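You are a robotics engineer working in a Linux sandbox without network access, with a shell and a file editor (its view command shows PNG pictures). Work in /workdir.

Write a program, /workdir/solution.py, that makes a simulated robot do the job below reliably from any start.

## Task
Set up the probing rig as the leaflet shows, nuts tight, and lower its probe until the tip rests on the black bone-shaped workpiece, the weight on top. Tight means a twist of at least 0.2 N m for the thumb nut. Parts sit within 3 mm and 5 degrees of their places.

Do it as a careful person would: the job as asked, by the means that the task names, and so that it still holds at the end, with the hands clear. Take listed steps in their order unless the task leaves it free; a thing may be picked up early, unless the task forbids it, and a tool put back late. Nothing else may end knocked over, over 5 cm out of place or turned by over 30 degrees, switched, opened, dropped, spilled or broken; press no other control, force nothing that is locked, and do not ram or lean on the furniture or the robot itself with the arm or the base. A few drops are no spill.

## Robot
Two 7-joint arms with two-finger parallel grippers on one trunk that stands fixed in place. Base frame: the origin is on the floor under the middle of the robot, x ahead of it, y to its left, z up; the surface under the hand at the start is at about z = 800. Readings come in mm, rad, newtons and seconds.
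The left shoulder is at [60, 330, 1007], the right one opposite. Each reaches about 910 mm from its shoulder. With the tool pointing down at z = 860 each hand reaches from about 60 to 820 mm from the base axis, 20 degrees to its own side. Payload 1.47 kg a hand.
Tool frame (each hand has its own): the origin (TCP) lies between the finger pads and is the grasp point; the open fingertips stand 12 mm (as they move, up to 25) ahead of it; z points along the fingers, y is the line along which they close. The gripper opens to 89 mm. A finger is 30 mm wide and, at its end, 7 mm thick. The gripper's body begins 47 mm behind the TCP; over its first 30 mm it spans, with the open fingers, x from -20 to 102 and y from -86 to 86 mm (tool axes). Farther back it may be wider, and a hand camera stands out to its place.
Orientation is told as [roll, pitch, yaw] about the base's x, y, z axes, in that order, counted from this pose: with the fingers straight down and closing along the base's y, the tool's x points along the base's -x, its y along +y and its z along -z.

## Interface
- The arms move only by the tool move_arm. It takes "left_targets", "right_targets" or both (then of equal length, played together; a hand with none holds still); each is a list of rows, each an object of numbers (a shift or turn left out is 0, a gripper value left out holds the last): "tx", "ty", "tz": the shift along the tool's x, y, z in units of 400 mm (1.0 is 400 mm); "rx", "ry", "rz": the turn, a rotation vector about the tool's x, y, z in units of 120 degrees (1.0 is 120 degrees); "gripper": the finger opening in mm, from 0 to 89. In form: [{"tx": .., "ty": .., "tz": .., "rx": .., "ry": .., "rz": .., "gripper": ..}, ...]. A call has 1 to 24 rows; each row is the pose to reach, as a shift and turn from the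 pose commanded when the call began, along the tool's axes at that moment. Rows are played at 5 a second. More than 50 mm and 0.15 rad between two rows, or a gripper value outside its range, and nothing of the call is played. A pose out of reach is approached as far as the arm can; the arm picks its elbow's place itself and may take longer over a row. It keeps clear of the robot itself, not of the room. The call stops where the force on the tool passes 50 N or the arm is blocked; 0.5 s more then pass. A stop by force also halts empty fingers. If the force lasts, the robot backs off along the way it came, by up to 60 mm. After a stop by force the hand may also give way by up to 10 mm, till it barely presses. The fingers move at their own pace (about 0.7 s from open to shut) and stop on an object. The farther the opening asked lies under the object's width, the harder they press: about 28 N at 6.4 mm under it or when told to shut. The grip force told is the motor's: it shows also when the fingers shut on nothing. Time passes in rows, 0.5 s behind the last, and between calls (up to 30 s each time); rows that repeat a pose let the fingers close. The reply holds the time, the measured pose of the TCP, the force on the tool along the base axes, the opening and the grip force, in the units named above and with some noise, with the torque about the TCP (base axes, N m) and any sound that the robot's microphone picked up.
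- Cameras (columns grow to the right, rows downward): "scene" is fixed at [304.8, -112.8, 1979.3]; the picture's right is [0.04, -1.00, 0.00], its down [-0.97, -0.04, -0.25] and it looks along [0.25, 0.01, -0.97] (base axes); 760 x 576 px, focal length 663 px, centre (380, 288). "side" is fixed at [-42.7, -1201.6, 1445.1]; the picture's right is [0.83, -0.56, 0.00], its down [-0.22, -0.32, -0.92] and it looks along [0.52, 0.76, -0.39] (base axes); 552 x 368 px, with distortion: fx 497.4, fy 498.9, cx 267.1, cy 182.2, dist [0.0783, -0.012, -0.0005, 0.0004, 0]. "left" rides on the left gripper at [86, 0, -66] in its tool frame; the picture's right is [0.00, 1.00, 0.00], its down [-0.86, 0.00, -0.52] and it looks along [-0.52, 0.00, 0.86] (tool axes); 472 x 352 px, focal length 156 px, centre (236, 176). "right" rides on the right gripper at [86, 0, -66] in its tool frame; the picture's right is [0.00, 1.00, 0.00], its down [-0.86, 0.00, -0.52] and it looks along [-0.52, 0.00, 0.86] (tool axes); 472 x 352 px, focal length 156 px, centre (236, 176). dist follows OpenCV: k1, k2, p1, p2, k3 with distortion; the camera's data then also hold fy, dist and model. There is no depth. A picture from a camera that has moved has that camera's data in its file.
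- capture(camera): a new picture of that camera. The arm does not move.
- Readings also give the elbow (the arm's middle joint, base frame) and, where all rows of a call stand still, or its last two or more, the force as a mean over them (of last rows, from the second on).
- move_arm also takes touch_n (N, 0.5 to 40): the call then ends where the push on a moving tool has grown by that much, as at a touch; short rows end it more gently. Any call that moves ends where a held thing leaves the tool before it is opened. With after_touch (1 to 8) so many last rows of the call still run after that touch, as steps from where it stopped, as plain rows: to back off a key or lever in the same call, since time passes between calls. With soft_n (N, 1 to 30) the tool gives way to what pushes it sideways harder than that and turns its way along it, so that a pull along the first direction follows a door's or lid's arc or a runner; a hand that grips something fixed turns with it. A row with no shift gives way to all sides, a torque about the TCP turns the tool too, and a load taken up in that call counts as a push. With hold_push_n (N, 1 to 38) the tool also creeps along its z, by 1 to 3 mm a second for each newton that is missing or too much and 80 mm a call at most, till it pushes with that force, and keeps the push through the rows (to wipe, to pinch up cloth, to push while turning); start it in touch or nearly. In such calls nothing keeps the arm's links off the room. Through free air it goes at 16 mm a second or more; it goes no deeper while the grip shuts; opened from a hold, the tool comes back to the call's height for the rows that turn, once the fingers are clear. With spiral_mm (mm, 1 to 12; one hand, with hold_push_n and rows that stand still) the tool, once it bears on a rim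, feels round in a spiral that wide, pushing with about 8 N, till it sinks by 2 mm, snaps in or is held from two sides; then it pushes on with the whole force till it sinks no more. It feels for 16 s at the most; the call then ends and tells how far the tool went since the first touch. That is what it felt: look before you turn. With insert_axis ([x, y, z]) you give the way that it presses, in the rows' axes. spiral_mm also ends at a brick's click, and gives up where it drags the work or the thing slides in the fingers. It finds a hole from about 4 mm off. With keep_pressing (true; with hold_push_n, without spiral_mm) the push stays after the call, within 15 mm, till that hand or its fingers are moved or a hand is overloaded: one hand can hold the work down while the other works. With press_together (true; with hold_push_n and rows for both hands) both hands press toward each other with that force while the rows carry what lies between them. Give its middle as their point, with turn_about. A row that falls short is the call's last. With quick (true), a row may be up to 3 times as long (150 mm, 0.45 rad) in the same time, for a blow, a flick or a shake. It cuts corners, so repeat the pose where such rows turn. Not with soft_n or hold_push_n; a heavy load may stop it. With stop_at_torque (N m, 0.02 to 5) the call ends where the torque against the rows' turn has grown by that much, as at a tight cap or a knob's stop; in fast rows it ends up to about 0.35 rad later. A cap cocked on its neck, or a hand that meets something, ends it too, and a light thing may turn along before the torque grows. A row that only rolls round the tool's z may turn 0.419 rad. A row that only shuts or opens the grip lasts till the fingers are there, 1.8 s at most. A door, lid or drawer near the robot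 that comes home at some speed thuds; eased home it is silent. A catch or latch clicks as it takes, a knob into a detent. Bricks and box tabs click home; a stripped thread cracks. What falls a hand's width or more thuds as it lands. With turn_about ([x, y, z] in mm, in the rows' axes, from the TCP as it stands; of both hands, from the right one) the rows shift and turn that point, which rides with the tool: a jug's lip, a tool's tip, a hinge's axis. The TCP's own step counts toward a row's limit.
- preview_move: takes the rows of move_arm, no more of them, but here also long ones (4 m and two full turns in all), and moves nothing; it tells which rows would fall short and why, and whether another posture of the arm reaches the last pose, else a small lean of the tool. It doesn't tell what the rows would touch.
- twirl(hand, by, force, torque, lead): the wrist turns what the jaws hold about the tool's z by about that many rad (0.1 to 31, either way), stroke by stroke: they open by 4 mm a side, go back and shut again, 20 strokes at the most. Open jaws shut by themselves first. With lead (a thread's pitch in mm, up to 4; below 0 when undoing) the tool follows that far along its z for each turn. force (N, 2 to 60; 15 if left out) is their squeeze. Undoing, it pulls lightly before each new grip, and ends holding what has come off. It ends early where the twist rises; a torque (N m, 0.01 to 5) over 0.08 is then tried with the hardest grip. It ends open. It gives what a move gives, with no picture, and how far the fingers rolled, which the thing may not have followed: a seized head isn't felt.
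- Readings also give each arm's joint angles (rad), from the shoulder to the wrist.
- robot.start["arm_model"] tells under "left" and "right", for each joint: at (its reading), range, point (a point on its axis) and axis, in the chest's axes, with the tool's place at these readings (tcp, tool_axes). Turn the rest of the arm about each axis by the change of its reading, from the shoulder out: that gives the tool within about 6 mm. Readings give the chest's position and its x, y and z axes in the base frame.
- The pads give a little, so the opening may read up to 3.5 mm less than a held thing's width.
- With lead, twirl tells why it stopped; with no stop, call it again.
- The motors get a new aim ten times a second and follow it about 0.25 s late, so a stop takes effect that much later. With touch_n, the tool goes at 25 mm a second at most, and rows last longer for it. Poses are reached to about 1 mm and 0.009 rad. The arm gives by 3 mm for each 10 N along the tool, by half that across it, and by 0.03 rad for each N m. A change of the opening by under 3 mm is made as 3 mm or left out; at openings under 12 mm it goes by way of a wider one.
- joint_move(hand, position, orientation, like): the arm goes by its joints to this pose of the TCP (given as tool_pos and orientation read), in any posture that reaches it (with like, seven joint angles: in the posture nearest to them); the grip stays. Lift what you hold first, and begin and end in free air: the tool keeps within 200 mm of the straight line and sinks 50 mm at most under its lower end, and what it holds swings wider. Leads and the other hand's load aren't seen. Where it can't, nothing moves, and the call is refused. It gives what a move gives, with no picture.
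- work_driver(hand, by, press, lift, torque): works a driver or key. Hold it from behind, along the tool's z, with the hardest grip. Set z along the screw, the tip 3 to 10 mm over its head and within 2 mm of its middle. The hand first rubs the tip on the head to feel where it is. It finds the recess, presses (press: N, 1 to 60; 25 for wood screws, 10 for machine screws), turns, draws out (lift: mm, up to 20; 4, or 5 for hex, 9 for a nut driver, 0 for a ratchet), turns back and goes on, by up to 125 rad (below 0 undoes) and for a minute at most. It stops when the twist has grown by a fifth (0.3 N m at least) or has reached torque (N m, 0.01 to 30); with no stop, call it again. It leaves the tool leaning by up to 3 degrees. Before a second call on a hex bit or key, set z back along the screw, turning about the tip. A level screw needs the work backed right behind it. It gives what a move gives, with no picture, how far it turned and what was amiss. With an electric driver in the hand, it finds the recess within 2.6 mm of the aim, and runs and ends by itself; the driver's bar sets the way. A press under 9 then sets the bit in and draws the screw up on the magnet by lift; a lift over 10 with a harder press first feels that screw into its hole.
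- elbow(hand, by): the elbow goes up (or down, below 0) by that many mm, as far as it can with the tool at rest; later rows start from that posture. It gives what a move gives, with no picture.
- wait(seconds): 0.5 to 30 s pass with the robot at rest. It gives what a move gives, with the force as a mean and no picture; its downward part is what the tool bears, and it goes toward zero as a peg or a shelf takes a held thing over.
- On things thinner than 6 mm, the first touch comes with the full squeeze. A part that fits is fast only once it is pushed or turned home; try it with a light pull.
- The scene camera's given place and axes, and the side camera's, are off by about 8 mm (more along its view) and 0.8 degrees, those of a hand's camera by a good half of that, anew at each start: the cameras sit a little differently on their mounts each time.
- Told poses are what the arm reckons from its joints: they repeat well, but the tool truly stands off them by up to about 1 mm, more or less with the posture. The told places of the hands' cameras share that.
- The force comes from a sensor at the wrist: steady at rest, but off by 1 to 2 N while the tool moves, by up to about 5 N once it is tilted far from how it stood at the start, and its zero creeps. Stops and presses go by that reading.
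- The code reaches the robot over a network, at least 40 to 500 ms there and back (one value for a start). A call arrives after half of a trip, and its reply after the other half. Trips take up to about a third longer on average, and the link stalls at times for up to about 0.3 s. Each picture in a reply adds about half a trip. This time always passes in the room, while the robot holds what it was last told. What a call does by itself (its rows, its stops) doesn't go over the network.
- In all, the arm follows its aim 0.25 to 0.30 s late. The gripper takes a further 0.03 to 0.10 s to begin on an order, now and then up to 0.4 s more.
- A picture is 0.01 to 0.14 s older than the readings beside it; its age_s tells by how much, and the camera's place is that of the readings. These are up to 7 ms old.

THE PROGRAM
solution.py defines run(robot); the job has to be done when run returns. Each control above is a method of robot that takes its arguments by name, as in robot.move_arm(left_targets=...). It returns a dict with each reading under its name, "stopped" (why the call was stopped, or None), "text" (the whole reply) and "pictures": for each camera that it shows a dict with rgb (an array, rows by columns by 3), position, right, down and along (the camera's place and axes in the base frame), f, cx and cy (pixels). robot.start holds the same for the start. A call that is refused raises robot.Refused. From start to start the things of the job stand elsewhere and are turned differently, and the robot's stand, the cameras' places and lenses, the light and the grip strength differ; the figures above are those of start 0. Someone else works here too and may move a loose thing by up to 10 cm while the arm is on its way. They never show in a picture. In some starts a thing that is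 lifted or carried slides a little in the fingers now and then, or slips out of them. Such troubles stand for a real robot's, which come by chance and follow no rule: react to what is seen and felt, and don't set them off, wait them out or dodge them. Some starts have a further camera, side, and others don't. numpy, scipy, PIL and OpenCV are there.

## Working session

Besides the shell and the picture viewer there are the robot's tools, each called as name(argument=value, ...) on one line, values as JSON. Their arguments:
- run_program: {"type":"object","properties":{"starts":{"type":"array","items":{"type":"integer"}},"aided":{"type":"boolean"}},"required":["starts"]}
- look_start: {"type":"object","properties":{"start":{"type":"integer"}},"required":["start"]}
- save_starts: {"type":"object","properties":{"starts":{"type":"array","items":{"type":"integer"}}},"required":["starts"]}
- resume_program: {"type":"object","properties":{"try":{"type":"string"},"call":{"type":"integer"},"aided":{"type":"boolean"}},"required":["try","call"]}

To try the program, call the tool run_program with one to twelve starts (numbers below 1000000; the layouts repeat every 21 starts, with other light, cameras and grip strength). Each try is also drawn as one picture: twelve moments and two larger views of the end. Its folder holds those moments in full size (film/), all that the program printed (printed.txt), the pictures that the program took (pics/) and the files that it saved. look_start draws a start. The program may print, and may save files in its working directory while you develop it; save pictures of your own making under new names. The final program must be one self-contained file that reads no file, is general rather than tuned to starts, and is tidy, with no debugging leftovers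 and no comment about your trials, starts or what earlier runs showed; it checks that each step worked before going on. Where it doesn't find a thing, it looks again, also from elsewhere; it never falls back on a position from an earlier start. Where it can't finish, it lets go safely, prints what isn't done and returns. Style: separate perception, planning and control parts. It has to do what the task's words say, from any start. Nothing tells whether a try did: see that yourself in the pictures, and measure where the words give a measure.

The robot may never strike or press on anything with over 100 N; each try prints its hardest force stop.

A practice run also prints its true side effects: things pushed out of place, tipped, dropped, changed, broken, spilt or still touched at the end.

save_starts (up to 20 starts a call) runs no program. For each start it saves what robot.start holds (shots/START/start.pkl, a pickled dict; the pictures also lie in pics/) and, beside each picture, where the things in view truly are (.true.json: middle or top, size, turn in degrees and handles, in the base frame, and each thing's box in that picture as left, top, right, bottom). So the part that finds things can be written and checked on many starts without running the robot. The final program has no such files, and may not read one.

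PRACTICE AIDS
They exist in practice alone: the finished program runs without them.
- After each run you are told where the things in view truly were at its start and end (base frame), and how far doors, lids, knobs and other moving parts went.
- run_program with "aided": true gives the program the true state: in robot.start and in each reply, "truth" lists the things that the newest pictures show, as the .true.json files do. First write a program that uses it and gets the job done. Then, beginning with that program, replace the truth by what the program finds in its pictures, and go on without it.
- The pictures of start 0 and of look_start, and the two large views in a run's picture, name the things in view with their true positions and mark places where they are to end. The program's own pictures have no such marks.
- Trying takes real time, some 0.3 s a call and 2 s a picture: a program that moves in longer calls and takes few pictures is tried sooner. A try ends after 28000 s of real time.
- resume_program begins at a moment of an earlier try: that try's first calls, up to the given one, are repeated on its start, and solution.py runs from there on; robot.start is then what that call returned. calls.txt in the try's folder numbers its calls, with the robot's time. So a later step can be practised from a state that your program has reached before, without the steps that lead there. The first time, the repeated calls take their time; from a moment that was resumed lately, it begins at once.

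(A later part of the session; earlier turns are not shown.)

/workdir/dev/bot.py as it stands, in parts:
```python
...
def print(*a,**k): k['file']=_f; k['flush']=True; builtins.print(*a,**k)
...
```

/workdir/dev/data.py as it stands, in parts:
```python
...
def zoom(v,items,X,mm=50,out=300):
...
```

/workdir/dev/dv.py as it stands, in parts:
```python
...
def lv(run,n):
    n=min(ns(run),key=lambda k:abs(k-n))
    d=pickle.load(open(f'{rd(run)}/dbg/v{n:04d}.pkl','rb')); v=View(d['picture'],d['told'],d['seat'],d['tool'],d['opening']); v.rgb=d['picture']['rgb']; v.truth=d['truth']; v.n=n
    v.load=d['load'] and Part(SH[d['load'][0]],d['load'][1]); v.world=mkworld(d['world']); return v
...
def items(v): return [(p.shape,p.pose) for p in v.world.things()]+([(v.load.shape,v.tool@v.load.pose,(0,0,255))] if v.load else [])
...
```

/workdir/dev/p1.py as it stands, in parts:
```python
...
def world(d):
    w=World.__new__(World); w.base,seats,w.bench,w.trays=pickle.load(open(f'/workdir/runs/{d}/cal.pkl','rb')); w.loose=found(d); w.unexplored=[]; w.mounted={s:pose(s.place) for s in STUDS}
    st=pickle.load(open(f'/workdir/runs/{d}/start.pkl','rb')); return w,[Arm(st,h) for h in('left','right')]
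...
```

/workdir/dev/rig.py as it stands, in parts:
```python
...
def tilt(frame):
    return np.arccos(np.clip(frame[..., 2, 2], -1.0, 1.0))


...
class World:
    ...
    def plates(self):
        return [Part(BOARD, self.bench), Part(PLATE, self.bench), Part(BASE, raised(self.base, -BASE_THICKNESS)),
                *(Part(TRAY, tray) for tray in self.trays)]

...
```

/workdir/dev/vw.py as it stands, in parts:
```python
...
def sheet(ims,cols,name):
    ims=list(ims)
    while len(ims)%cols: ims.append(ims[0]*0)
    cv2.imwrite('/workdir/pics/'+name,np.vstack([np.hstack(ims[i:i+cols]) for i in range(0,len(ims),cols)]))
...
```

run_program(starts=[7,11,12,14,15,16,17,18], aided=true)

```text
start 7: the program ran to its end; ended at 1376 s after 903 calls; force stops 0; side effects: none; picture: runs/026_start7/film.png
truly, at the start (base frame, mm): probing base middle [624.0, 58.0, 858.0], turned 177.0 degrees; locating dowel middle [734.0, 328.0, 827.0], turned 58.0 degrees; locating dowel middle [664.0, 494.0, 827.0], turned -5.0 degrees; locating dowel middle [598.0, 464.0, 821.0], turned -150.0 degrees; locating dowel middle [670.0, 409.0, 827.0], turned 143.0 degrees; locating dowel middle [606.0, 304.0, 827.0], turned 37.0 degrees; bone-shaped workpiece middle [830.0, 476.0, 817.0], turned 60.0 degrees; bowed workpiece middle [778.0, 285.0, 819.0], turned -90.0 degrees; round workpiece middle [705.0, 270.0, 819.0], turned -90.0 degrees; datum ball middle [638.0, 183.0, 811.0], turned 11.0 degrees; bridge column middle [660.0, -181.0, 842.0], turned 91.0 degrees; bridge column middle [734.0, -321.0, 842.0], turned -96.0 degrees; probe bridge middle [792.0, -303.0, 822.0], turned -90.0 degrees; guide bush middle [697.0, -221.0, 819.0], turned -89.0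 degrees; plunger probe middle [711.0, -68.0, 821.0], turned 71.0 degrees; probe weight middle [729.0, -389.0, 811.0], turned 105.0 degrees
truly, at the end (base frame, mm): probing base middle [584.0, 79.0, 858.0], turned 177.0 degrees; locating dowel middle [618.0, 129.0, 827.0], turned 59.0 degrees; locating dowel middle [554.0, 125.0, 827.0], turned -49.0 degrees; locating dowel middle [622.0, 37.0, 827.0], turned 45.0 degrees; locating dowel middle [678.0, 127.0, 827.0], turned 129.0 degrees; locating dowel middle [542.0, 41.0, 827.0], turned 9.0 degrees; bone-shaped workpiece middle [587.0, 39.0, 831.0], turned 177.0 degrees; bowed workpiece middle [648.0, 120.0, 831.0], turned 177.0 degrees; round workpiece middle [555.0, 125.0, 831.0], turned -118.0 degrees; datum ball middle [488.0, 128.0, 835.0], turned -133.0 degrees; bridge column middle [682.0, 34.0, 854.0], turned 106.0 degrees; bridge column middle [482.0, 44.0, 854.0], turned -51.0 degrees; probe bridge middle [582.0, 39.0, 896.0], turned 178.0 degrees; guide bush middle [581.0, 39.0, 904.0], turned -76.0 degrees; plunger probe middle [580.0, 39.0, 917.0], turned -101.0 degrees; probe weight middle [578.0, 38.0, 981.0], turned -144.0 degrees
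The rig is set up.

start 11: the program ran to its end; ended at 1253 s after 812 calls; force stops 0; side effects: none; picture: runs/026_start11/film.png
truly, at the start (base frame, mm): probing base middle [459.0, 12.0, 858.0], turned -21.0 degrees; locating dowel middle [459.0, 465.0, 821.0], turned 67.0 degrees; locating dowel middle [540.0, 382.0, 827.0], turned 20.0 degrees; locating dowel middle [444.0, 214.0, 821.0], turned 156.0 degrees; locating dowel middle [463.0, 334.0, 827.0], turned -56.0 degrees; locating dowel middle [663.0, 187.0, 827.0], turned 138.0 degrees; bone-shaped workpiece middle [606.0, 378.0, 819.0], turned 86.0 degrees; bowed workpiece middle [587.0, 198.0, 819.0], turned -172.0 degrees; round workpiece middle [569.0, 275.0, 819.0], turned 177.0 degrees; datum ball middle [637.0, 280.0, 834.0], turned -65.0 degrees; bridge column middle [586.0, -253.0, 842.0], turned -84.0 degrees; bridge column middle [654.0, -437.0, 836.0], turned 94.0 degrees; probe bridge middle [641.0, -270.0, 822.0], turned -88.0 degrees; guide bush middle [524.0, -318.0, 818.0], turned 104.0 degrees; plunger probe middle [419.0, -298.0, 821.0], turned 12.0 degrees; probe weight middle [477.0, -215.0, 813.0], turned -148.0 degrees
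truly, at the end (base frame, mm): probing base middle [459.0, 12.0, 858.0], turned -21.0 degrees; locating dowel middle [511.0, 35.0, 827.0], turned -113.0 degrees; locating dowel middle [411.0, -25.0, 827.0], turned -25.0 degrees; locating dowel middle [436.0, 63.0, 827.0], turned 142.0 degrees; locating dowel middle [354.0, -4.0, 827.0], turned -101.0 degrees; locating dowel middle [473.0, -42.0, 827.0], turned 152.0 degrees; bone-shaped workpiece middle [470.0, 50.0, 831.0], turned -21.0 degrees; bowed workpiece middle [385.0, -8.0, 831.0], turned -20.0 degrees; round workpiece middle [473.0, -42.0, 831.0], turned 132.0 degrees; datum ball middle [534.0, -65.0, 835.0], turned -108.0 degrees; bridge column middle [567.0, 14.0, 854.0], turned -67.0 degrees; bridge column middle [380.0, 85.0, 854.0], turned -175.0 degrees; probe bridge middle [473.0, 50.0, 896.0], turned 159.0 degrees; guide bush middle [472.0, 50.0, 904.0], turned 164.0 degrees; plunger probe middle [471.0, 49.0, 917.0], turned -172.0 degrees; probe weight middle [469.0, 48.0, 981.0], turned -117.0 degrees
The rig is set up.

start 12: the program ran to its end; ended at 966 s after 490 calls; force stops 0; side effects: none; picture: runs/026_start12/film.png
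truly, at the start (base frame, mm): probing base middle [501.0, 10.0, 858.0], turned -169.0 degrees; locating dowel middle [566.0, 310.0, 827.0], turned 43.0 degrees; locating dowel middle [571.0, 401.0, 827.0], turned -156.0 degrees; locating dowel middle [560.0, 203.0, 827.0], turned 92.0 degrees; locating dowel middle [507.0, 361.0, 827.0], turned -17.0 degrees; locating dowel middle [481.0, 337.0, 827.0], turned -91.0 degrees; bone-shaped workpiece middle [643.0, 426.0, 819.0], turned -59.0 degrees; bowed workpiece middle [628.0, 235.0, 819.0], turned -90.0 degrees; round workpiece middle [442.0, 201.0, 817.0], turned -177.0 degrees; datum ball middle [512.0, 425.0, 834.0], turned -64.0 degrees; bridge column middle [535.0, -191.0, 842.0], turned 176.0 degrees; bridge column middle [580.0, -170.0, 842.0], turned -94.0 degrees; probe bridge middle [634.0, -285.0, 822.0], turned -87.0 degrees; guide bush middle [490.0, -309.0, 818.0], turned -87.0 degrees; plunger probe middle [588.0, -553.0, 821.0], turned -80.0 degrees; probe weight middle [518.0, -367.0, 813.0], turned -132.0 degrees
truly, at the end (base frame, mm): probing base middle [501.0, 10.0, 858.0], turned -169.0 degrees; locating dowel middle [469.0, -37.0, 827.0], turned 28.0 degrees; locating dowel middle [522.0, 67.0, 827.0], turned 175.0 degrees; locating dowel middle [548.0, -21.0, 827.0], turned -29.0 degrees; locating dowel middle [461.0, 48.0, 827.0], turned -45.0 degrees; locating dowel middle [581.0, 79.0, 827.0], turned -135.0 degrees; bone-shaped workpiece middle [631.0, 68.0, 828.0], turned -102.0 degrees; bowed workpiece middle [553.0, 66.0, 831.0], turned -169.0 degrees; round workpiece middle [461.0, 48.0, 831.0], turned -177.0 degrees; datum ball middle [512.0, 425.0, 834.0], turned -64.0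 degrees; bridge column middle [535.0, -191.0, 842.0], turned 176.0 degrees; bridge column middle [580.0, -170.0, 842.0], turned -94.0 degrees; probe bridge middle [634.0, -285.0, 822.0], turned -87.0 degrees; guide bush middle [490.0, -309.0, 818.0], turned -87.0 degrees; plunger probe middle [588.0, -553.0, 821.0], turned -80.0 degrees; probe weight middle [518.0, -367.0, 813.0], turned -132.0 degrees
Giving up: there is no way to take the bone-shaped workpiece
Not done: placing a bone-shaped workpiece, placing a datum ball, placing a column, placing a column, placing a bridge, placing a thumb nut, placing a thumb nut, placing a guide bush, placing a probe, placing a weight

start 14: the program ran to its end; ended at 1523 s after 963 calls; force stops 0; side effects: none; picture: runs/026_start14/film.png
truly, at the start (base frame, mm): probing base middle [660.0, 65.0, 858.0], turned -90.0 degrees; locating dowel middle [596.0, 396.0, 827.0], turned 93.0 degrees; locating dowel middle [664.0, 512.0, 821.0], turned -95.0 degrees; locating dowel middle [721.0, 515.0, 821.0], turned 118.0 degrees; locating dowel middle [670.0, 206.0, 815.0], turned -174.0 degrees; locating dowel middle [562.0, 511.0, 821.0], turned 158.0 degrees; bone-shaped workpiece middle [730.0, 429.0, 819.0], turned -90.0 degrees; bowed workpiece middle [728.0, 285.0, 819.0], turned -90.0 degrees; round workpiece middle [642.0, 463.0, 819.0], turned -142.0 degrees; datum ball middle [581.0, 197.0, 819.0], turned 82.0 degrees; bridge column middle [675.0, -96.0, 842.0], turned -23.0 degrees; bridge column middle [511.0, -141.0, 811.0], turned 91.0 degrees; probe bridge middle [735.0, -235.0, 822.0], turned -90.0 degrees; guide bush middle [556.0, -275.0, 818.0], turned 164.0 degrees; plunger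 probe middle [665.0, -276.0, 827.0], turned 40.0 degrees; probe weight middle [655.0, -363.0, 813.0], turned -108.0 degrees
truly, at the end (base frame, mm): probing base middle [646.0, 57.0, 858.0], turned -97.0 degrees; locating dowel middle [607.0, 155.0, 827.0], turned 56.0 degrees; locating dowel middle [681.0, 13.0, 827.0], turned -12.0 degrees; locating dowel middle [599.0, 95.0, 827.0], turned 5.0 degrees; locating dowel middle [598.0, 31.0, 827.0], turned -44.0 degrees; locating dowel middle [691.0, 92.0, 827.0], turned 76.0 degrees; bone-shaped workpiece middle [687.0, 56.0, 831.0], turned -97.0 degrees; bowed workpiece middle [611.0, 124.0, 831.0], turned -97.0 degrees; round workpiece middle [599.0, 32.0, 831.0], turned -179.0 degrees; datum ball middle [590.0, -34.0, 835.0], turned 28.0 degrees; bridge column middle [698.0, 152.0, 854.0], turned -83.0 degrees; bridge column middle [673.0, -47.0, 854.0], turned -51.0 degrees; probe bridge middle [686.0, 52.0, 896.0], turned -97.0 degrees; guide bush middle [686.0, 52.0, 904.0], turned -158.0 degrees; plunger probe middle [686.0, 51.0, 917.0], turned 87.0 degrees; probe weight middle [686.0, 48.0, 981.0], turned 12.0 degrees
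The rig is set up.

start 15: the program ran to its end; ended at 1812 s after 1043 calls; force stops 0; side effects: none; picture: runs/026_start15/film.png
truly, at the start (base frame, mm): probing base middle [570.0, 17.0, 858.0], turned -169.0 degrees; locating dowel middle [590.0, 393.0, 827.0], turned -118.0 degrees; locating dowel middle [594.0, 342.0, 827.0], turned 52.0 degrees; locating dowel middle [669.0, 180.0, 827.0], turned 4.0 degrees; locating dowel middle [575.0, 432.0, 827.0], turned 144.0 degrees; locating dowel middle [636.0, 333.0, 827.0], turned 116.0 degrees; bone-shaped workpiece middle [759.0, 441.0, 819.0], turned -28.0 degrees; bowed workpiece middle [728.0, 235.0, 819.0], turned -90.0 degrees; round workpiece middle [642.0, 270.0, 819.0], turned -97.0 degrees; datum ball middle [642.0, 383.0, 834.0], turned 54.0 degrees; bridge column middle [634.0, -265.0, 842.0], turned -129.0 degrees; bridge column middle [689.0, -260.0, 842.0], turned -93.0 degrees; probe bridge middle [735.0, -285.0, 822.0], turned -90.0 degrees; guide bush middle [533.0, -322.0, 813.0], turned -92.0 degrees; plunger probe middle [654.0, -199.0, 827.0], turned 138.0 degrees; probe weight middle [558.0, -230.0, 813.0], turned 161.0 degrees
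truly, at the end (base frame, mm): probing base middle [560.0, 5.0, 858.0], turned -175.0 degrees; locating dowel middle [588.0, 59.0, 827.0], turned -139.0 degrees; locating dowel middle [525.0, 47.0, 827.0], turned 16.0 degrees; locating dowel middle [648.0, 64.0, 827.0], turned -107.0 degrees; locating dowel middle [603.0, -31.0, 827.0], turned -12.0 degrees; locating dowel middle [524.0, -38.0, 827.0], turned 94.0 degrees; bone-shaped workpiece middle [567.0, -34.0, 831.0], turned -175.0 degrees; bowed workpiece middle [619.0, 54.0, 831.0], turned -175.0 degrees; round workpiece middle [525.0, 47.0, 831.0], turned -126.0 degrees; datum ball middle [459.0, 42.0, 835.0], turned 18.0 degrees; bridge column middle [464.0, -42.0, 854.0], turned -99.0 degrees; bridge column middle [663.0, -26.0, 854.0], turned -63.0 degrees; probe bridge middle [564.0, -34.0, 896.0], turned -175.0 degrees; guide bush middle [564.0, -34.0, 904.0], turned -68.0 degrees; plunger probe middle [564.0, -33.0, 917.0], turned 37.0 degrees; probe weight middle [566.0, -31.0, 981.0], turned 175.0 degrees
The rig is set up.

start 16: the program ran to its end; ended at 2181 s after 1406 calls; force stops 0; side effects: none; picture: runs/026_start16/film.png
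truly, at the start (base frame, mm): probing base middle [660.0, -35.0, 858.0], turned -90.0 degrees; locating dowel middle [661.0, 387.0, 827.0], turned -77.0 degrees; locating dowel middle [559.0, 244.0, 827.0], turned -136.0 degrees; locating dowel middle [760.0, 119.0, 821.0], turned -37.0 degrees; locating dowel middle [616.0, 387.0, 827.0], turned -125.0 degrees; locating dowel middle [644.0, 340.0, 827.0], turned 33.0 degrees; bone-shaped workpiece middle [756.0, 382.0, 819.0], turned -106.0 degrees; bowed workpiece middle [728.0, 185.0, 819.0], turned -90.0 degrees; round workpiece middle [641.0, 248.0, 819.0], turned 126.0 degrees; datum ball middle [570.0, 415.0, 828.0], turned 176.0 degrees; bridge column middle [541.0, -299.0, 836.0], turned -8.0 degrees; bridge column middle [557.0, -228.0, 842.0], turned 45.0 degrees; probe bridge middle [735.0, -335.0, 822.0], turned -90.0 degrees; guide bush middle [524.0, -380.0, 814.0], turned 90.0 degrees; plunger probe middle [667.0, -332.0, 827.0], turned 143.0 degrees; probe weight middle [590.0, -435.0, 813.0], turned -90.0 degrees
truly, at the end (base frame, mm): probing base middle [652.0, -31.0, 858.0], turned -86.0 degrees; locating dowel middle [610.0, -66.0, 827.0], turned -88.0 degrees; locating dowel middle [690.0, 12.0, 827.0], turned -142.0 degrees; locating dowel middle [599.0, -3.0, 827.0], turned 0.0 degrees; locating dowel middle [595.0, 57.0, 827.0], turned -151.0 degrees; locating dowel middle [695.0, -68.0, 827.0], turned -8.0 degrees; bone-shaped workpiece middle [692.0, -24.0, 831.0], turned -86.0 degrees; bowed workpiece middle [605.0, 28.0, 831.0], turned -86.0 degrees; round workpiece middle [610.0, -66.0, 831.0], turned 85.0 degrees; datum ball middle [614.0, -132.0, 835.0], turned 124.0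 degrees; bridge column middle [700.0, -128.0, 854.0], turned 6.0 degrees; bridge column middle [686.0, 72.0, 854.0], turned 60.0 degrees; probe bridge middle [692.0, -27.0, 896.0], turned -86.0 degrees; guide bush middle [692.0, -28.0, 903.0], turned -146.0 degrees; plunger probe middle [693.0, -27.0, 917.0], turned 144.0 degrees; probe weight middle [766.0, 21.0, 807.0], turned -33.0 degrees
Giving up: there is no way to take the weight
Not done: placing a weight

start 17: the program ran to its end; ended at 1388 s after 868 calls; force stops 0; side effects: none; picture: runs/026_start17/film.png
truly, at the start (base frame, mm): probing base middle [571.0, 6.0, 858.0], turned -83.0 degrees; locating dowel middle [726.0, 303.0, 821.0], turned -91.0 degrees; locating dowel middle [564.0, 166.0, 821.0], turned 93.0 degrees; locating dowel middle [596.0, 304.0, 827.0], turned 99.0 degrees; locating dowel middle [665.0, 330.0, 827.0], turned 160.0 degrees; locating dowel middle [506.0, 200.0, 827.0], turned -35.0 degrees; bone-shaped workpiece middle [645.0, 465.0, 818.0], turned 24.0 degrees; bowed workpiece middle [668.0, 236.0, 819.0], turned -92.0 degrees; round workpiece middle [489.0, 278.0, 818.0], turned 58.0 degrees; datum ball middle [529.0, 460.0, 834.0], turned 99.0 degrees; bridge column middle [604.0, -359.0, 842.0], turned -18.0 degrees; bridge column middle [580.0, -160.0, 842.0], turned -167.0 degrees; probe bridge middle [685.0, -285.0, 822.0], turned -90.0 degrees; guide bush middle [494.0, -383.0, 813.0], turned 163.0 degrees; plunger probe middle [608.0, -297.0, 827.0], turned -35.0 degrees; probe weight middle [604.0, -435.0, 811.0], turned -118.0 degrees
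truly, at the end (base frame, mm): probing base middle [571.0, 6.0, 858.0], turned -83.0 degrees; locating dowel middle [606.0, 51.0, 827.0], turned -151.0 degrees; locating dowel middle [531.0, -32.0, 827.0], turned 47.0 degrees; locating dowel middle [616.0, -29.0, 827.0], turned 158.0 degrees; locating dowel middle [509.0, 91.0, 827.0], turned 131.0 degrees; locating dowel middle [516.0, 31.0, 827.0], turned -50.0 degrees; bone-shaped workpiece middle [611.0, 15.0, 831.0], turned -83.0 degrees; bowed workpiece middle [520.0, 62.0, 831.0], turned -84.0 degrees; round workpiece middle [531.0, -32.0, 831.0], turned 0.0 degrees; datum ball middle [539.0, -97.0, 835.0], turned 53.0 degrees; bridge column middle [624.0, -89.0, 854.0], turned 11.0 degrees; bridge column middle [599.0, 110.0, 854.0], turned -168.0 degrees; probe bridge middle [611.0, 11.0, 896.0], turned -83.0 degrees; guide bush middle [611.0, 12.0, 904.0], turned -179.0 degrees; plunger probe middle [612.0, 12.0, 917.0], turned 3.0 degrees; probe weight middle [614.0, 14.0, 981.0], turned -2.0 degrees
The rig is set up.

start 18: the program ran to its end; ended at 1317 s after 852 calls; force stops 0; side effects: none; picture: runs/026_start18/film.png
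truly, at the start (base frame, mm): probing base middle [535.0, -26.0, 858.0], turned -92.0 degrees; locating dowel middle [604.0, 419.0, 821.0], turned 164.0 degrees; locating dowel middle [470.0, 240.0, 827.0], turned 129.0 degrees; locating dowel middle [464.0, 364.0, 827.0], turned 104.0 degrees; locating dowel middle [493.0, 346.0, 827.0], turned 176.0 degrees; locating dowel middle [553.0, 253.0, 827.0], turned 27.0 degrees; bone-shaped workpiece middle [630.0, 329.0, 819.0], turned -90.0 degrees; bowed workpiece middle [628.0, 185.0, 819.0], turned -90.0 degrees; round workpiece middle [541.0, 325.0, 819.0], turned 25.0 degrees; datum ball middle [547.0, 390.0, 834.0], turned 61.0 degrees; bridge column middle [586.0, -379.0, 842.0], turned -106.0 degrees; bridge column middle [497.0, -295.0, 842.0], turned 145.0 degrees; probe bridge middle [631.0, -333.0, 822.0], turned -92.0 degrees; guide bush middle [623.0, -165.0, 814.0], turned -174.0 degrees; plunger probe middle [491.0, -222.0, 827.0], turned -146.0 degrees; probe weight middle [525.0, -478.0, 812.0], turned 132.0 degrees
truly, at the end (base frame, mm): probing base middle [535.0, -26.0, 858.0], turned -92.0 degrees; locating dowel middle [489.0, -56.0, 827.0], turned 134.0 degrees; locating dowel middle [487.0, 68.0, 827.0], turned 113.0 degrees; locating dowel middle [577.0, 13.0, 827.0], turned 44.0 degrees; locating dowel middle [484.0, 8.0, 827.0], turned 146.0 degrees; locating dowel middle [574.0, -67.0, 827.0], turned 102.0 degrees; bone-shaped workpiece middle [576.0, -23.0, 831.0], turned -92.0 degrees; bowed workpiece middle [493.0, 38.0, 831.0], turned -93.0 degrees; round workpiece middle [489.0, -56.0, 831.0], turned 55.0 degrees; datum ball middle [486.0, -122.0, 835.0], turned 17.0 degrees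; bridge column middle [571.0, -127.0, 854.0], turned -88.0 degrees; bridge column middle [579.0, 73.0, 854.0], turned 176.0 degrees; probe bridge middle [574.0, -27.0, 896.0], turned -92.0 degrees; guide bush middle [574.0, -27.0, 904.0], turned -160.0 degrees; plunger probe middle [574.0, -28.0, 917.0], turned 126.0 degrees; probe weight middle [573.0, -31.0, 981.0], turned -177.0 degrees
solution.py:2656: RuntimeWarning: invalid value encountered in arccos
  r=_plan(self,step); part,m,direct=r[:3]; L=lambda T:np.degrees(np.arccos(-T[2,2]))*np.sign(T[2,0]+1e-3)
The rig is set up.
```

```bash
cd /workdir; python3 lg.py 026 s | awk '/#####/ || /!|:|via|asi/' | sed 's/ spiral@[0-9]*/ sp/g; s/ [0-9]*: twist/ /g' | cut -c1-700
```

```text
##### runs/026_start11
 12 thumb@468 [R0.5]  0.28
 13 thumb@549 [R0.5] sp  0.24  0.25  0.24
 15 probe@688 [t91 R2.5 -26>65] 732: tilt 3.6/3 [0.6 3.5] 762: tilt 2.0/2 [-1.7 -1.1]
 16 weigh@762 [R0.7] 807: tilt 2.7/3 [-1.8 -2.1]
##### runs/026_start12
 7 bone-s@319 [L1.1 10>10] !333  the bone-shaped workpiece slipped !359  there is no way to take the bone-shaped workpiece !376  there is no way to take the bone-shaped workpiece !392  there is no way to take the bone-shaped workpiece !408  there is no way to take the bone-shaped workpiece !424  there is no way to take the bone-shaped workpiece !440  there is no way to take the bone-shaped workpiece !456  there is no way to take the bone-shaped workpiece !472  there is no way to take the bone-shaped workpiece !488  there is no way to take the bone-shaped workpiece
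##### runs/026_start14
 8 datum @413 [t60 L2.6 -16>45 via] [L0.7]
 9 column@466 466: drag 45 [-35. -16.   0.] [661, 705] [R1.6 40>40]
 10 colum@529 [t90 R2.3 -15>75] 543: REFUSED joint_move it found no way ther 546: REFUSED joint_move it found no way ther sp
 12 thumb@601 [R0.9 0>0 via] [L0.7]  0.23  0.27
 13 thumb@720 [t43 R2.7 -13>30] sp  0.26
 15 probe@833 [t91 R3.0 -26>65] 883: tilt 3.1/2 [-3.  1.] 913: tilt 2.3/2 [-0.1 -2.3]
 16 weigh@913 [R2.2 20>20] 962: tilt 2.6/3 [-1.2 -2.3]
##### runs/026_start15
 1 dowel@203 [L0.3] !211  the round workpiece is not where it was [L0.3]
 4 dowel@321 321: sweep [L0.2]
 9 column@600 600: drag 45 [-29. -15.   0.] [699, 511] [R1.0 10>10]
 12 thumb@719 [R1.5]  0.24  0.26
 13 thumb@811 [R1.1] sp  0.26  0.25  0.27
 15 probe@951 [t91 R3.0 -16>75] 996: tilt 1.6/1 [0.6 1.4]
 16 weigh@996 [R0.7] 1042: tilt 3.4/2 [1.6 3. ]
##### runs/026_start16
 3 dowel@262 [L0.7 15>15] sp !296  the dowel is not seen in its place
 7 bone-s@400 [L5.0 5>5] 420: slid [-0.1  0.7 -3.3] 75
 9 column@458 458: drag 45 [-23.   9.   0.] [692, 668] [L1.3 15>15]
 12 thumb@573 [R2.7 15>15] !646  the nut is not on its seat  0.25 !697  the nut is not on its seat  0.23  0.23  0.27
 13 thumb@772 [t52 R3.8 28>80] sp  0.25  0.24  0.25
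 14 guide@888 [t90 R2.9 -11>80] 902: REFUSED joint_move it found no way ther 905: REFUSED joint_move it found no way ther sp
 15 probe@926 [t92 R4.5 -13>80] [t91 R3.4 -13>80] 978: tilt 3.0/2 [-2.9  0.8] 1008: tilt 3.0/3 [3. 0.]
 16 weigh@1008 [R1.7 15>15] !1024  the weight slipped 1044: tilt 4.4/3 [-3.7  2.3]
 15 probe@1044 1076: tilt 1.3/1 [1.1 0.6]
 16 weigh@1076 1076: sweep !1218  there is no way to take the weight 1241: tilt 1.7/1 [1.3 1. ] !1241  there is no way to take the weight 1262: tilt 1.5/1 [1.2 0.9] !1262  there is no way to take the weight 1282: tilt 1.7/1 [1.5 0.7] !1282  there is no way to take the weight 1302: tilt 1.5/1 [1.3 0.8] !1302  there is no way to take the weight 1323: tilt 1.5/1 [1.3 0.8] !1323  there is no way to take the weight 1344: tilt 1.5/1 [1.2 0.9] !1344  there is no way to take the weight 1365: tilt 1.7/1 [1.5 0.8] !1365  there is no way to take the weight 1385: tilt 1.6/1 [1.3 1. ] !1385  there is no way to take the weight 1405: tilt 1.6/1 [1.4 0.8] !1405  there is no way to take the weight
##### runs/026_start17
 12 thumb@523 [R2.1 5>5]  0.24  0.25  0.28
 13 thumb@632 [t91 R0.3 1>0 asi] [t16 R1.3 -16>0] sp  0.27
 15 probe@767 [t90 L2.2 -35>55] 818: tilt 1.8/2 [1.7 0.7]
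 16 weigh@818 [t9 R0.9 -5>5] 867: tilt 2.9/2 [2.8 0.9]
##### runs/026_start18
 12 thumb@503 [R0.6] sp  0.26  0.27
 13 thumb@601 [R0.6]  0.24  0.28
 14 guide@693 [t90 R2.2 -7>-5 via] [t90 L2.5 -5>85] sp
 15 probe@750 [t91 R2.8 -22>75] 765: REFUSED joint_move it found no way ther 803: tilt 2.7/2 [-1.3 -2.3]
 16 weigh@803 [t8 R0.9 -8>0] 851: tilt 2.3/2 [-0.7 -2.2]
##### runs/026_start7
 7 bone-s@362 [t7 L3.5 25>30 via] [L1.5 5>5]
 8 datum @413 [t93 L5.3 60>-35 via] [L0.7]
 9 column@465 465: drag 45 [-50.  24.   0.] [735, 555] [R1.3 15>15]
 12 thumb@588 [R2.2 15>15]  0.26  0.27
 13 thumb@684 [R1.0]  0.26  0.28
 15 probe@805 [t91 R4.0 -22>75] 856: tilt 2.2/2 [-2.2 -0.1]
 16 weigh@856 [t7 R0.8 -2>5] 902: tilt 2.3/2 [-2.2  0.7]
```

```bash
cd /workdir && python3 lg.py 026_start12 326 360 j | cut -c1-200; python3 lg.py 026_start16 1015 1045 j | cut -c1-200; grep -h "sound\|thud\|heard" runs/026_*/log.txt | grep -v spiral | cut -c1-250 | head
```

```text
##### runs/026_start12
327 fit follow_part bone-s sup 0.78 seen 666 moved [-0.2 0.1 0] [0 0 0] TRUTH [0.4 0.8 0] tilt 0.0/0
328 l m 1 t8.0 at [648.3 419.5 864.7] err [0.5 0.1 0.1] [-2 4 3] F [-0.3 -0.1 0.3] w34.0 
329 l m 10 t4.0 at [648 419.8 844.5] err [0.2 0.4 -0.4] [-2 4 3] F [-0.2 0.1 0.2] w34.0 
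330 l m 2 at [648.1 419.8 844.9] err [0.3 0.4 0] [-1 4 3] F [-0.3 -0.3 0.5] w22.4 
331 l m 7 t12.0 at [648.4 419.5 877.4] err [0.6 0.1 0.5] [-1 2 3] F [-0.3 0.3 -0.7] w22.4 
333 SETBACK the bone-shaped workpiece slipped
333 l joint slip at [573.1 50.9 996.3] w0.0
334 l m 2 at [573 50.9 996.3] err [-0.1 0 0] [0 0 0] F [-0.4 0 0.1] w10.8 
335 l joint at [605.7 76.2 942.7] err [-0.4 0.5 -0.2] [2 1 -3] F [-0.2 0.5 0.3] w10.8 
338 l joint at [567.7 100.3 938.1] err [0.4 0.3 0.1] [-1 -2 5] F [-0.1 0.1 0.2] w10.8 
341 l joint at [570.7 60.8 974.5] err [0.3 -0.2 0.7] [5 1 1] F [-0.3 0.2 0] w10.8 
344 l joint at [536.3 41.6 937.8] err [-0.3 0.1 -0.2] [0 -1 1] F [-0.6 0.2 0.3] w10.8 
347 l joint at [580.3 42.8 947.1] err [0.7 -0.1 0.2] [2 2 -2] F [0 0.1 0.2] w10.8 
349 fit _fit_base base p sup 0.87 seen 3955 moved [0 0.1 -0] [0 -0 -1] TRUTH [-0.1 1.7] yaw -168.97/-169.0
349 fit fit_mounted bone-s sup 0.12 seen 939 moved [0.3 1.4 -1.1] [-1 -0 1] TRUTH [-118.3 -93.4 5.9] tilt 0.1/90
349 REVIEW [580 56 833] 150.0 5 views; new: bone [634 68 824] t95 0.54 TRUTH [2.8 0 -4.2] tilt 94.8/90; lacking []
350 l joint at [611.4 77.9 924.3] err [0.3 0.1 0.2] [3 -3 0] F [-0.3 -0.1 0.4] w10.8 
351 l joint at [642.3 118.7 903.1] err [0.5 0.3 0.4] [0 3 -0] F [-0.3 0 0.3] w10.8 
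354 l joint at [598.9 84.5 909.4] err [0.2 0.4 -0.1] [2 0 1] F [-0.5 0 0.8] w10.8 
357 l joint at [610.7 39.8 910.4] err [0.4 -0.3 0] [-2 -2 3] F [-0.4 0.2 0.5] w10.8 
359 fit _fit_base base p sup 0.72 seen 2212 moved [-0.6 0 -0] [0 -0 1] TRUTH [-0.6 1.7] yaw -168.91/-169.0
359 REVIEW [634 68 824] 35.0 3 views; new: bone [631 67 830] t92 0.47 TRUTH [0.3 -1.1 2] tilt 91.9/90; lacking []
359 SETBACK there is no way to take the bone-shaped workpiece
360 l m 5 t12.0 at [610.5 40.3 934.7] err [0.2 0.2 0.3] [-2 -2 3] F [-0.3 0.2 0.5] w10.8 
##### runs/026_start16
1015 fit follow_part weight sup 0.62 seen 232 moved [-0.5 -0 -0.3] [-0 0 0] TRUTH [-1.6 0.1 -0.3] tilt 0.0/0
1016 r m 8 t8.0 at [585 -434.2 850] err [0 -0.2 -0] [-0 -0 1] F [-0.7 -0.3 -0.4] w60.5 
1018 fit follow_part weight sup 0.67 seen 507 moved [-0.2 0 -0.5] [-0 0 -0] TRUTH [-1.7 0.1 -0.5] tilt 0.0/0
1019 r m 1 t8.0 at [584.9 -434.1 850.2] err [0.1 -0.2 0.2] [-0 -0 1] F [-0.7 -0.2 -0.4] w60.5 
1020 r m 8 t4.0 at [584.5 -434.1 835.8] err [-0.3 -0.2 0.1] [-0 -0 1] F [-0.9 -0.1 -0.5] w60.5 
1021 r m 2 at [584.5 -433.9 835.8] err [-0.3 0 0.1] [-0 -0 1] F [-0.9 -0.2 -0.4] w47.5 
1022 r m 4 t12.0 at [585.3 -433.6 855.5] err [0.5 0.3 -0.2] [-0 -0 1] F [-0.8 -0.3 -2.4] w47.5 
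1024 SETBACK the weight slipped
1024 r joint slip at [697.3 -36.2 1063.5] w0.0
1025 r m 2 at [697.3 -36.2 1063.5] err [0.4 -0.9 -0.8] [1 0 -2] F [-1.3 -0.6 -0.4] w10.8 
1026 r joint at [644.2 21.7 1050.3] err [-0.1 -0 0.6] [-4 -4 -1] F [-0.2 -0.3 -0.2] w10.8 
1027 r joint at [645 21.2 950.9] err [0.7 -0.5 1.2] [-4 -4 1] F [-0.1 -0.2 -0.3] w10.8 
1030 r joint at [617.2 -2 1041.5] err [0.2 0.1 -0.5] [0 0 -2] F [-0.4 -0.2 -0.4] w10.8 
1031 r joint at [616.9 -2.2 942.6] err [-0.1 -0.1 0.6] [-1 -1 -2] F [-0.5 -0.2 -0.7] w10.8 
1034 r joint at [617.4 -72.8 990.4] err [0 0 0.1] [1 -2 -3] F [-1.5 -0.6 -0.8] w10.8 
1035 r joint at [617.9 -72.6 940.7] err [0.5 0.2 0.4] [1 -2 -3] F [-1.1 -0.4 -0.8] w10.8 
1038 r joint at [659.4 -84.3 959.1] err [-0 0.4 0.8] [3 0 1] F [-1.6 -0.6 -0.9] w10.8 
1041 r joint at [659.1 -85.3 1008] err [-0.1 -0.6 0.3] [1 -0 1] F [-1.2 -0.5 -0.7] w10.8 
1042 r joint at [707 -119.2 980.2] err [-0.2 -0.4 0.9] [-0 3 -1] F [-1.6 -0.5 -0.6] w10.8 
1044 fit _fit_base base p sup 0.87 seen 1558 moved [-0 -0.2 -0] [0 -0 3] TRUTH [-0.3 -0.6] yaw -85.93/-86.0
1044 fit fit_mounted probe sup 0.62 seen 2976 moved [-0 0.3 -0.4] [10 16 0] TRUTH [0 -0.9 0] tilt 4.4/3
1044 NOTE tilt 4.4/3 [-3.7 2.3]
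1044 fit fit_mounted weight sup 0.12 seen 747 moved [-0.8 0 0.2] [4 4 0] TRUTH [-95.6 -47.4 157.8] tilt 11.3/180
1044 REVIEW [701 -34 833] 150.0 5 views; new: lacking ['weig']
1044 === STEP 15 probe
1045 r m 2 at [706.9 -119.2 979.4] err [-0.3 -0.4 0.1] [-0 2 -0] F [-1.8 -0.5 -0.5] w87.6 
1045 bush [692.0, -27.0, 904.0] t3 probe [691.0, -26.0, 917.0] t3
```

```bash
cd /workdir/dev && cat > q2.py <<'X'
from dv import *
ims=[]
for run,ns_,c in (('026_start12',(345,350,355),[631,68,828.]),('026_start16',(1230,1235,1240),[766,21,807.])):
  for n in ns_:
    v=lv(run,n); print(v.n,v.eye); ims.append(zoom(v,items(v)+[(p.shape,p.pose,(255,0,255)) for p in v.world.plates()],np.array(c),110,460))
  print([(p.shape.name,p.centre,np.degrees(tilt(p.pose))) for p in v.world.loose])
sheet(ims,3,'a.png')
X
python3 q2.py
```

```text
346 [ 598.22   63.45 1022.78]
349 [ 581.95  130.32 1009.07]
356 [668.61  54.75 985.37]
[('datum ball', array([513.08, 425.84, 833.92]), np.float64(2.4148365394514667e-06)), ('bridge', array([ 633.99, -284.94,  821.68]), np.float64(2.831646840510158e-06)), ('weight', array([ 517.33, -366.9 ,  813.  ]), np.float64(0.0)), ('guide bush', array([ 490.11, -308.76,  818.5 ]), np.float64(4.90455619685548e-06)), ('thumb nut', array([ 584.04, -372.02,  814.  ]), np.float64(2.831646840510158e-06)), ('thumb nut', array([ 443.8 , -282.14,  808.  ]), np.float64(5.72728773124927e-06)), ('column', array([ 535.28, -190.72,  842.  ]), np.float64(4.9783130603797145e-06)), ('column', array([ 579.99, -169.83,  842.  ]), np.float64(3.306651113363206e-06)), ('probe', array([ 548.01, -560.32,  821.23]), np.float64(90.91642798626508)), ('bone-shaped workpiece', array([633.84,  68.05, 823.8 ]), np.float64(94.79648423883954))]
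1232 [ 745.69    7.85 1134.83]
1236 [ 728.26 -106.07 1073.83]
1241 [ 776.95   23.33 1107.42]
[('weight', array([765.14,  20.55, 807.  ]), np.float64(3.306651113363206e-06))]
```

View /workdir/pics/a.png

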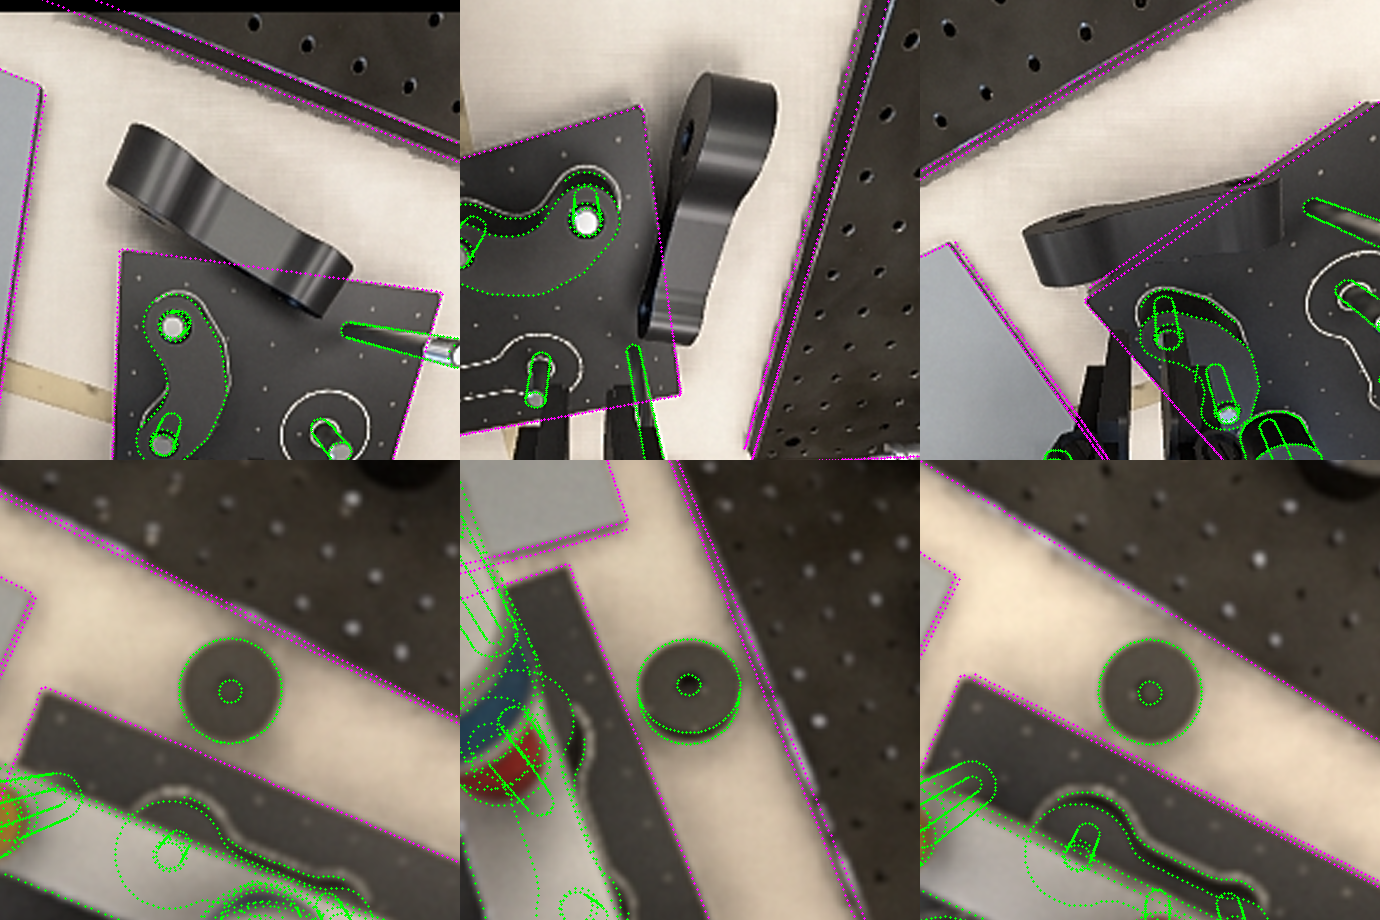

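```bash
cd /workdir && python3 lg.py 026_start16 596 700 | grep -v "fit \|hold_push" | cut -c1-170 | head -70; grep -h "FOUND" runs/026_start15/log.txt | cut -c1-700
```

```text
##### runs/026_start16
596 r m 4 t8.0 at [681.1 68.2 959.8] err [-0.3 -1.1 0] [1 -2 0] F [-1.2 -0.5 -0.4] w37.9 
599 r m 7 t12.0 at [680.9 68.9 993.8] err [-0.5 -0.4 -1] [0 0 0] F [-1 -0.6 -0.6] w37.9 
603 l m 2 at [300 480.1 1079.7] err [0 0.1 -0.3] [-2 -0 4] F [-0.7 0.9 0.9] w37.9 
607 l m 5 t8.0 at [684.4 71.2 958.1] err [-0.5 -0.1 0.6] [-2 1 -2] F [-0.9 0.7 0.9] w37.9 
608 l m 5 t8.0 at [685.7 71.6 932.7] err [0.8 0.3 0.2] [-2 1 -2] F [-0.7 1.1 0.9] w37.9 
609 l m 8 at [685 71.7 933.8] err [0.1 0.4 0.3] [0 -0 6] F [-0.6 1.2 1.1] w37.9 
610 l m 2 at [684.7 71.6 933.5] err [-0.2 0.3 -0] [-1 2 3] F [-1.3 0.5 1.4] w26.9 
611 l m 18 stop_at_torque=0.12 at [684.6 71.3 932.7] err [-0.3 -0 0.2] [-0 2 1] F [-0.8 1 1.1] w26.9 Tz-0.02 j-2.5 
612 l m 2 at [684.6 71.3 932.7] err [-0.3 -0 0.2] [-0 2 1] F [-0.4 1.1 1] w37.7 
613 l m 14 at [685 71.9 933.6] err [0.1 0.6 0.1] [-3 1 7] F [-0.8 1.2 0.5] w37.7 
614 l m 2 at [684.9 71 934] err [0 -0.3 0.5] [-4 3 3] F [-1.9 0.7 0.9] w26.9 
615 l m 18 stop_at_torque=0.12 at [685.1 71.5 933] err [0.2 0.2 0.5] [-2 -0 -3] F [-0.6 0.8 0.9] w26.9 Tz-0.02 j-2.6 
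616 l m 2 at [685.1 71.5 932.9] err [0.2 0.2 0.4] [-2 -0 -3] F [-0.5 1 0.9] w37.7 
617 l m 14 at [685.2 71.4 934.1] err [0.3 0.1 0.6] [0 -4 1] F [-0.3 0.9 1.3] w37.7 
618 l m 2 at [684.9 71.2 933.8] err [0 -0.1 0.3] [-1 -3 -2] F [-1.1 0.7 0.9] w26.9 
619 l m 18 stop_at_torque=0.12 at [685 71.7 932.9] err [0.1 0.4 0.4] [-0 3 4] F [-0.7 0.8 0.9] w26.9 Tz0.02 j-2.6 
620 l m 2 at [685 71.7 932.9] err [0.1 0.4 0.4] [-0 3 2] F [-0.7 0.8 0.9] w37.7 
621 l m 14 at [685.2 71 933.9] err [0.3 -0.3 0.4] [-2 4 1] F [-0.7 0.9 0.9] w37.7 
622 l m 2 at [685.1 71.3 933.6] err [0.2 -0 0.1] [-2 4 -1] F [-0.6 0.8 1] w26.9 
623 l m 18 stop_at_torque=0.12 at [684.9 71.3 932.8] err [0 -0 0.3] [3 2 -4] F [-0.6 0.9 0.9] w26.9 Tz0.02 j-2.6 
624 l m 2 at [684.9 71.2 932.8] err [0 -0.1 0.3] [2 2 -4] F [-0.5 0.9 0.8] w37.9 
625 l m 14 at [685 70.8 933.7] err [0.1 -0.5 0.2] [-3 -1 0] F [-0.7 0.7 0.8] w37.9 
626 l m 2 at [685 71.3 934.2] err [0.1 -0 0.7] [-2 1 2] F [-0.9 0.9 1] w26.9 
627 l m 18 stop_at_torque=0.12 at [685 71.4 933.3] err [0.1 0.1 0.8] [2 3 -3] F [-0.3 0.8 3.3] w26.9 Tz-0.02 j-2.6 
628 l m 2 at [684.8 71.5 932.8] err [-0.1 0.2 0.3] [2 3 -3] F [-0.6 1.1 0.8] w37.9 
629 l m 14 at [684.9 71.3 934.3] err [0 -0 0.8] [0 -0 -2] F [-0.6 0.8 1.3] w37.9 
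630 l m 2 at [684.9 71.3 934.3] err [0 -0 0.8] [1 3 -2] F [0.1 0.7 1.4] w26.9 
631 l m 18 stop_at_torque=0.12 at [684.9 71.3 933.5] err [0 -0 1] [-0 2 -3] F [0.1 0.9 3.6] w26.9 Tz0.01 j-2.6 
632 l m 2 at [684.8 71.5 932.2] err [-0.1 0.2 -0.3] [-0 2 -3] F [-0.6 1.1 0.9] w37.9 
633 l m 14 at [685.2 71.2 933.3] err [0.3 -0.1 -0.2] [-2 -1 4] F [-0.7 0.9 0.5] w37.9 
634 l m 2 at [685 70.9 934.1] err [0.1 -0.4 0.6] [-2 -0 1] F [-1 0.3 0.9] w26.9 
635 l m 18 stop_at_torque=0.12 at [685.2 71.6 933.3] err [0.3 0.3 0.8] [0 -4 -1] F [0.1 0.2 3.7] w26.9 Tz0.02 j-2.6 
636 l m 2 at [684.8 71.5 932.1] err [-0.1 0.2 -0.4] [0 -4 -1] F [-0.3 1 1] w37.9 
637 l m 14 at [685 71.5 933.3] err [0.1 0.2 -0.2] [-3 1 5] F [-0.4 0.8 1] w37.9 
638 l m 2 at [685 71.5 933] err [0.1 0.2 -0.5] [-3 1 3] F [-1.5 1 0.9] w26.9 
639 l m 18 stop_at_torque=0.12 at [685.1 71.6 932.8] err [0.2 0.3 0.3] [-2 -1 -2423] F [0 1.4 0.9] w26.9 Tz-0.07 j1.1 STOP the torque grew by the amount asked 
640 l m 2 at [685.1 71.6 932.8] err [0 0 0] [0 0 0] F [-0.4 1.1 0.8] w37.9 
641 l m 6 t8.0 at [684.8 71.4 962.4] err [-0.3 -0.2 -0.4] [0 0 0] F [-0.6 1.1 0.6] w37.9 
642 l m 2 at [684.7 71.3 962.5] err [-0.4 -0.3 -0.3] [0 0 0] F [-0.6 1.1 0.7] w0.0 
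643 l m 3 at [684.2 70.3 962.9] err [-0.9 -1.3 0.1] [0 1 -6] F [-0.5 1.1 0.8] w0.0 
644 l m 3 t8.0 at [684.5 71.5 952.3] err [-0.4 0.2 0] [1 1 -1] F [-0.6 1.3 1.1] w0.0 
646 l m 7 t4.0 at [684.7 71.5 941.6] err [-0.2 0.2 3.3] [0 -1 -1] F [-0.6 1.1 4.3] w0.0 
646 SETBACK the nut is not on its seat
647 l m 2 at [684.9 71.2 942.5] err [0.2 -0.3 0.9] [-2 -3 -0] F [-0.7 1.2 5.9] w11.5 
648 l m 5 t12.0 at [684.7 71.4 961.9] err [0 -0.1 -3.7] [-1 0 0] F [-0.4 1.1 0.6] w10.8 
649 l m 1 t12.0 at [684.6 71.2 965.9] err [-0.1 -0.3 0.3] [-1 0 0] F [-0.4 0.9 0.9] w10.8 
668 REVIEW [685 72 833] 150.0 5 views; new: lacking []
669 l m 2 at [685 71.3 973.8] err [0.3 0.5 -0.4] [0 2 2] F [-0.5 1.3 0.8] w37.9 
673 l m 5 t8.0 at [683.3 71.3 957.6] err [0.2 0.1 0.1] [-3 2 -3] F [-0.6 1 0.9] w37.9 
674 l m 5 t8.0 at [683.1 71 932.5] err [0 -0.2 -0] [-3 2 -3] F [-0.4 1.2 0.6] w37.9 
675 l m 6 at [683.2 71.6 933.4] err [0.1 0.4 -0.1] [-0 -3 2] F [-0.2 1.3 0.6] w37.9 
676 l m 2 at [683.9 72.2 933.9] err [0.8 1 0.4] [-0 -6 0] F [1.8 2.1 0.8] w26.9 
677 l m 18 stop_at_torque=0.12 at [684.1 72 934] err [1 0.8 1.5] [3 1 -1145] F [0.6 2.3 0.5] w26.9 Tz-0.09 j2.4 STOP the torque grew by the amount asked 
678 l m 2 at [684.1 72 933.9] err [0 0 -0.1] [0 0 0] F [-0.3 1.3 0.6] w37.9 
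679 l m 6 t8.0 at [684.2 72.1 963.6] err [0.1 0.1 -0.4] [0 0 0] F [-0.5 1.2 0.3] w37.9 
680 l m 2 at [684.3 72.1 963.9] err [0.2 0.1 -0.1] [0 0 0] F [-0.4 1.3 0.5] w0.0 
681 l m 7 at [684.6 72.6 963.1] err [0.5 0.6 -0.9] [-3 1 -0] F [-0.3 0.6 0] w0.0 
682 l m 3 t8.0 at [682.6 71.5 952.5] err [-0.5 0.3 0.2] [-3 -1 1] F [-0.3 1.3 0.8] w0.0 
684 l m 7 t4.0 at [682.8 71.5 941.7] err [-0.3 0.3 3.4] [-3 1 1] F [-0.6 1.3 0.9] w0.0 STOP touch 
691 l m 3 at [680 66.3 941.7] err [-0.1 -1 -15.1] [-3 6 -10] F [3.1 -4.5 19.8] w0.0 
692 l m 3 at [678.1 69.1 941.7] err [-1.9 2.8 -15] [7 16 -0] F [1 -1.3 4.8] w0.0 
693 l m 3 at [677.8 72.3 952.6] err [-0.3 3.2 -4.1] [6 6 2] F [-0.1 1.3 0.7] w0.0 
693 NOTE twist 0.25
694 l m 2 at [678 71.8 953.2] err [0.2 -0.5 0.6] [1 -3 2] F [-0.5 1.3 0.4] w0.0 
695 l m 2 t8.0 at [682.4 71.3 952.4] err [-0.7 0.1 0.1] [1 -3 -2] F [-0.4 1.3 0.6] w0.0 
697 l m 7 t4.0 at [683.4 71.1 941.7] err [0.3 -0.1 3.4] [-1 -6 -2] F [-0.9 1.6 4.4] w0.0 
697 SETBACK the nut is not on its seat
698 l m 2 at [683.2 71.6 942.6] err [-0.2 0.5 0.9] [2 4 -0] F [0.1 2.3 2.4] w10.8 
699 l m 5 t12.0 at [683.1 71 962.3] err [-0.3 -0.1 -3.4] [-0 4 -0] F [-0.3 1.4 0.4] w10.8 
[118 214s c55] FOUND bone [760 442 819] t0 0.66; bowe [728 236 819] t0 0.65; roun [642 270 819] t0 0.66; datu [642 383 834] t0 0.47; dowe [575 431 827] t0 0.54; dowe [669 181 827] t0 0.53; dowe [590 393 827] t0 0.53; dowe [594 342 827] t0 0.50; dowe [636 333 827] t0 0.47; prob [ 681 -169  827] t91 0.51; brid [ 735 -286  821] t0 0.75; weig [ 557 -230  813] t0 0.68; guid [ 532 -322  813] t60 0.56; thum [ 629 -439  808] t0 0.62; thum [ 565 -135  808] t0 0.60; colu [ 689 -261  842] t0 0.66; colu [ 633 -265  842] t0 0.58; lacking []
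[460 778s c73] FOUND bone [760 442 819] t0 0.66; bowe [729 236 819] t0 0.65; brid [ 735 -286  821] t0 0.75; weig [ 557 -230  813] t0 0.68; thum [ 629 -439  808] t0 0.62; thum [ 565 -135  808] t0 0.60; colu [ 689 -261  842] t0 0.66; colu [ 633 -265  842] t0 0.58; guid [ 532 -322  813] t59 0.63; prob [ 681 -169  827] t91 0.58; datu [642 384 834] t0 0.69; roun [661 221 819] t0 0.70; dowe [595 342 827] t0 0.58;
```

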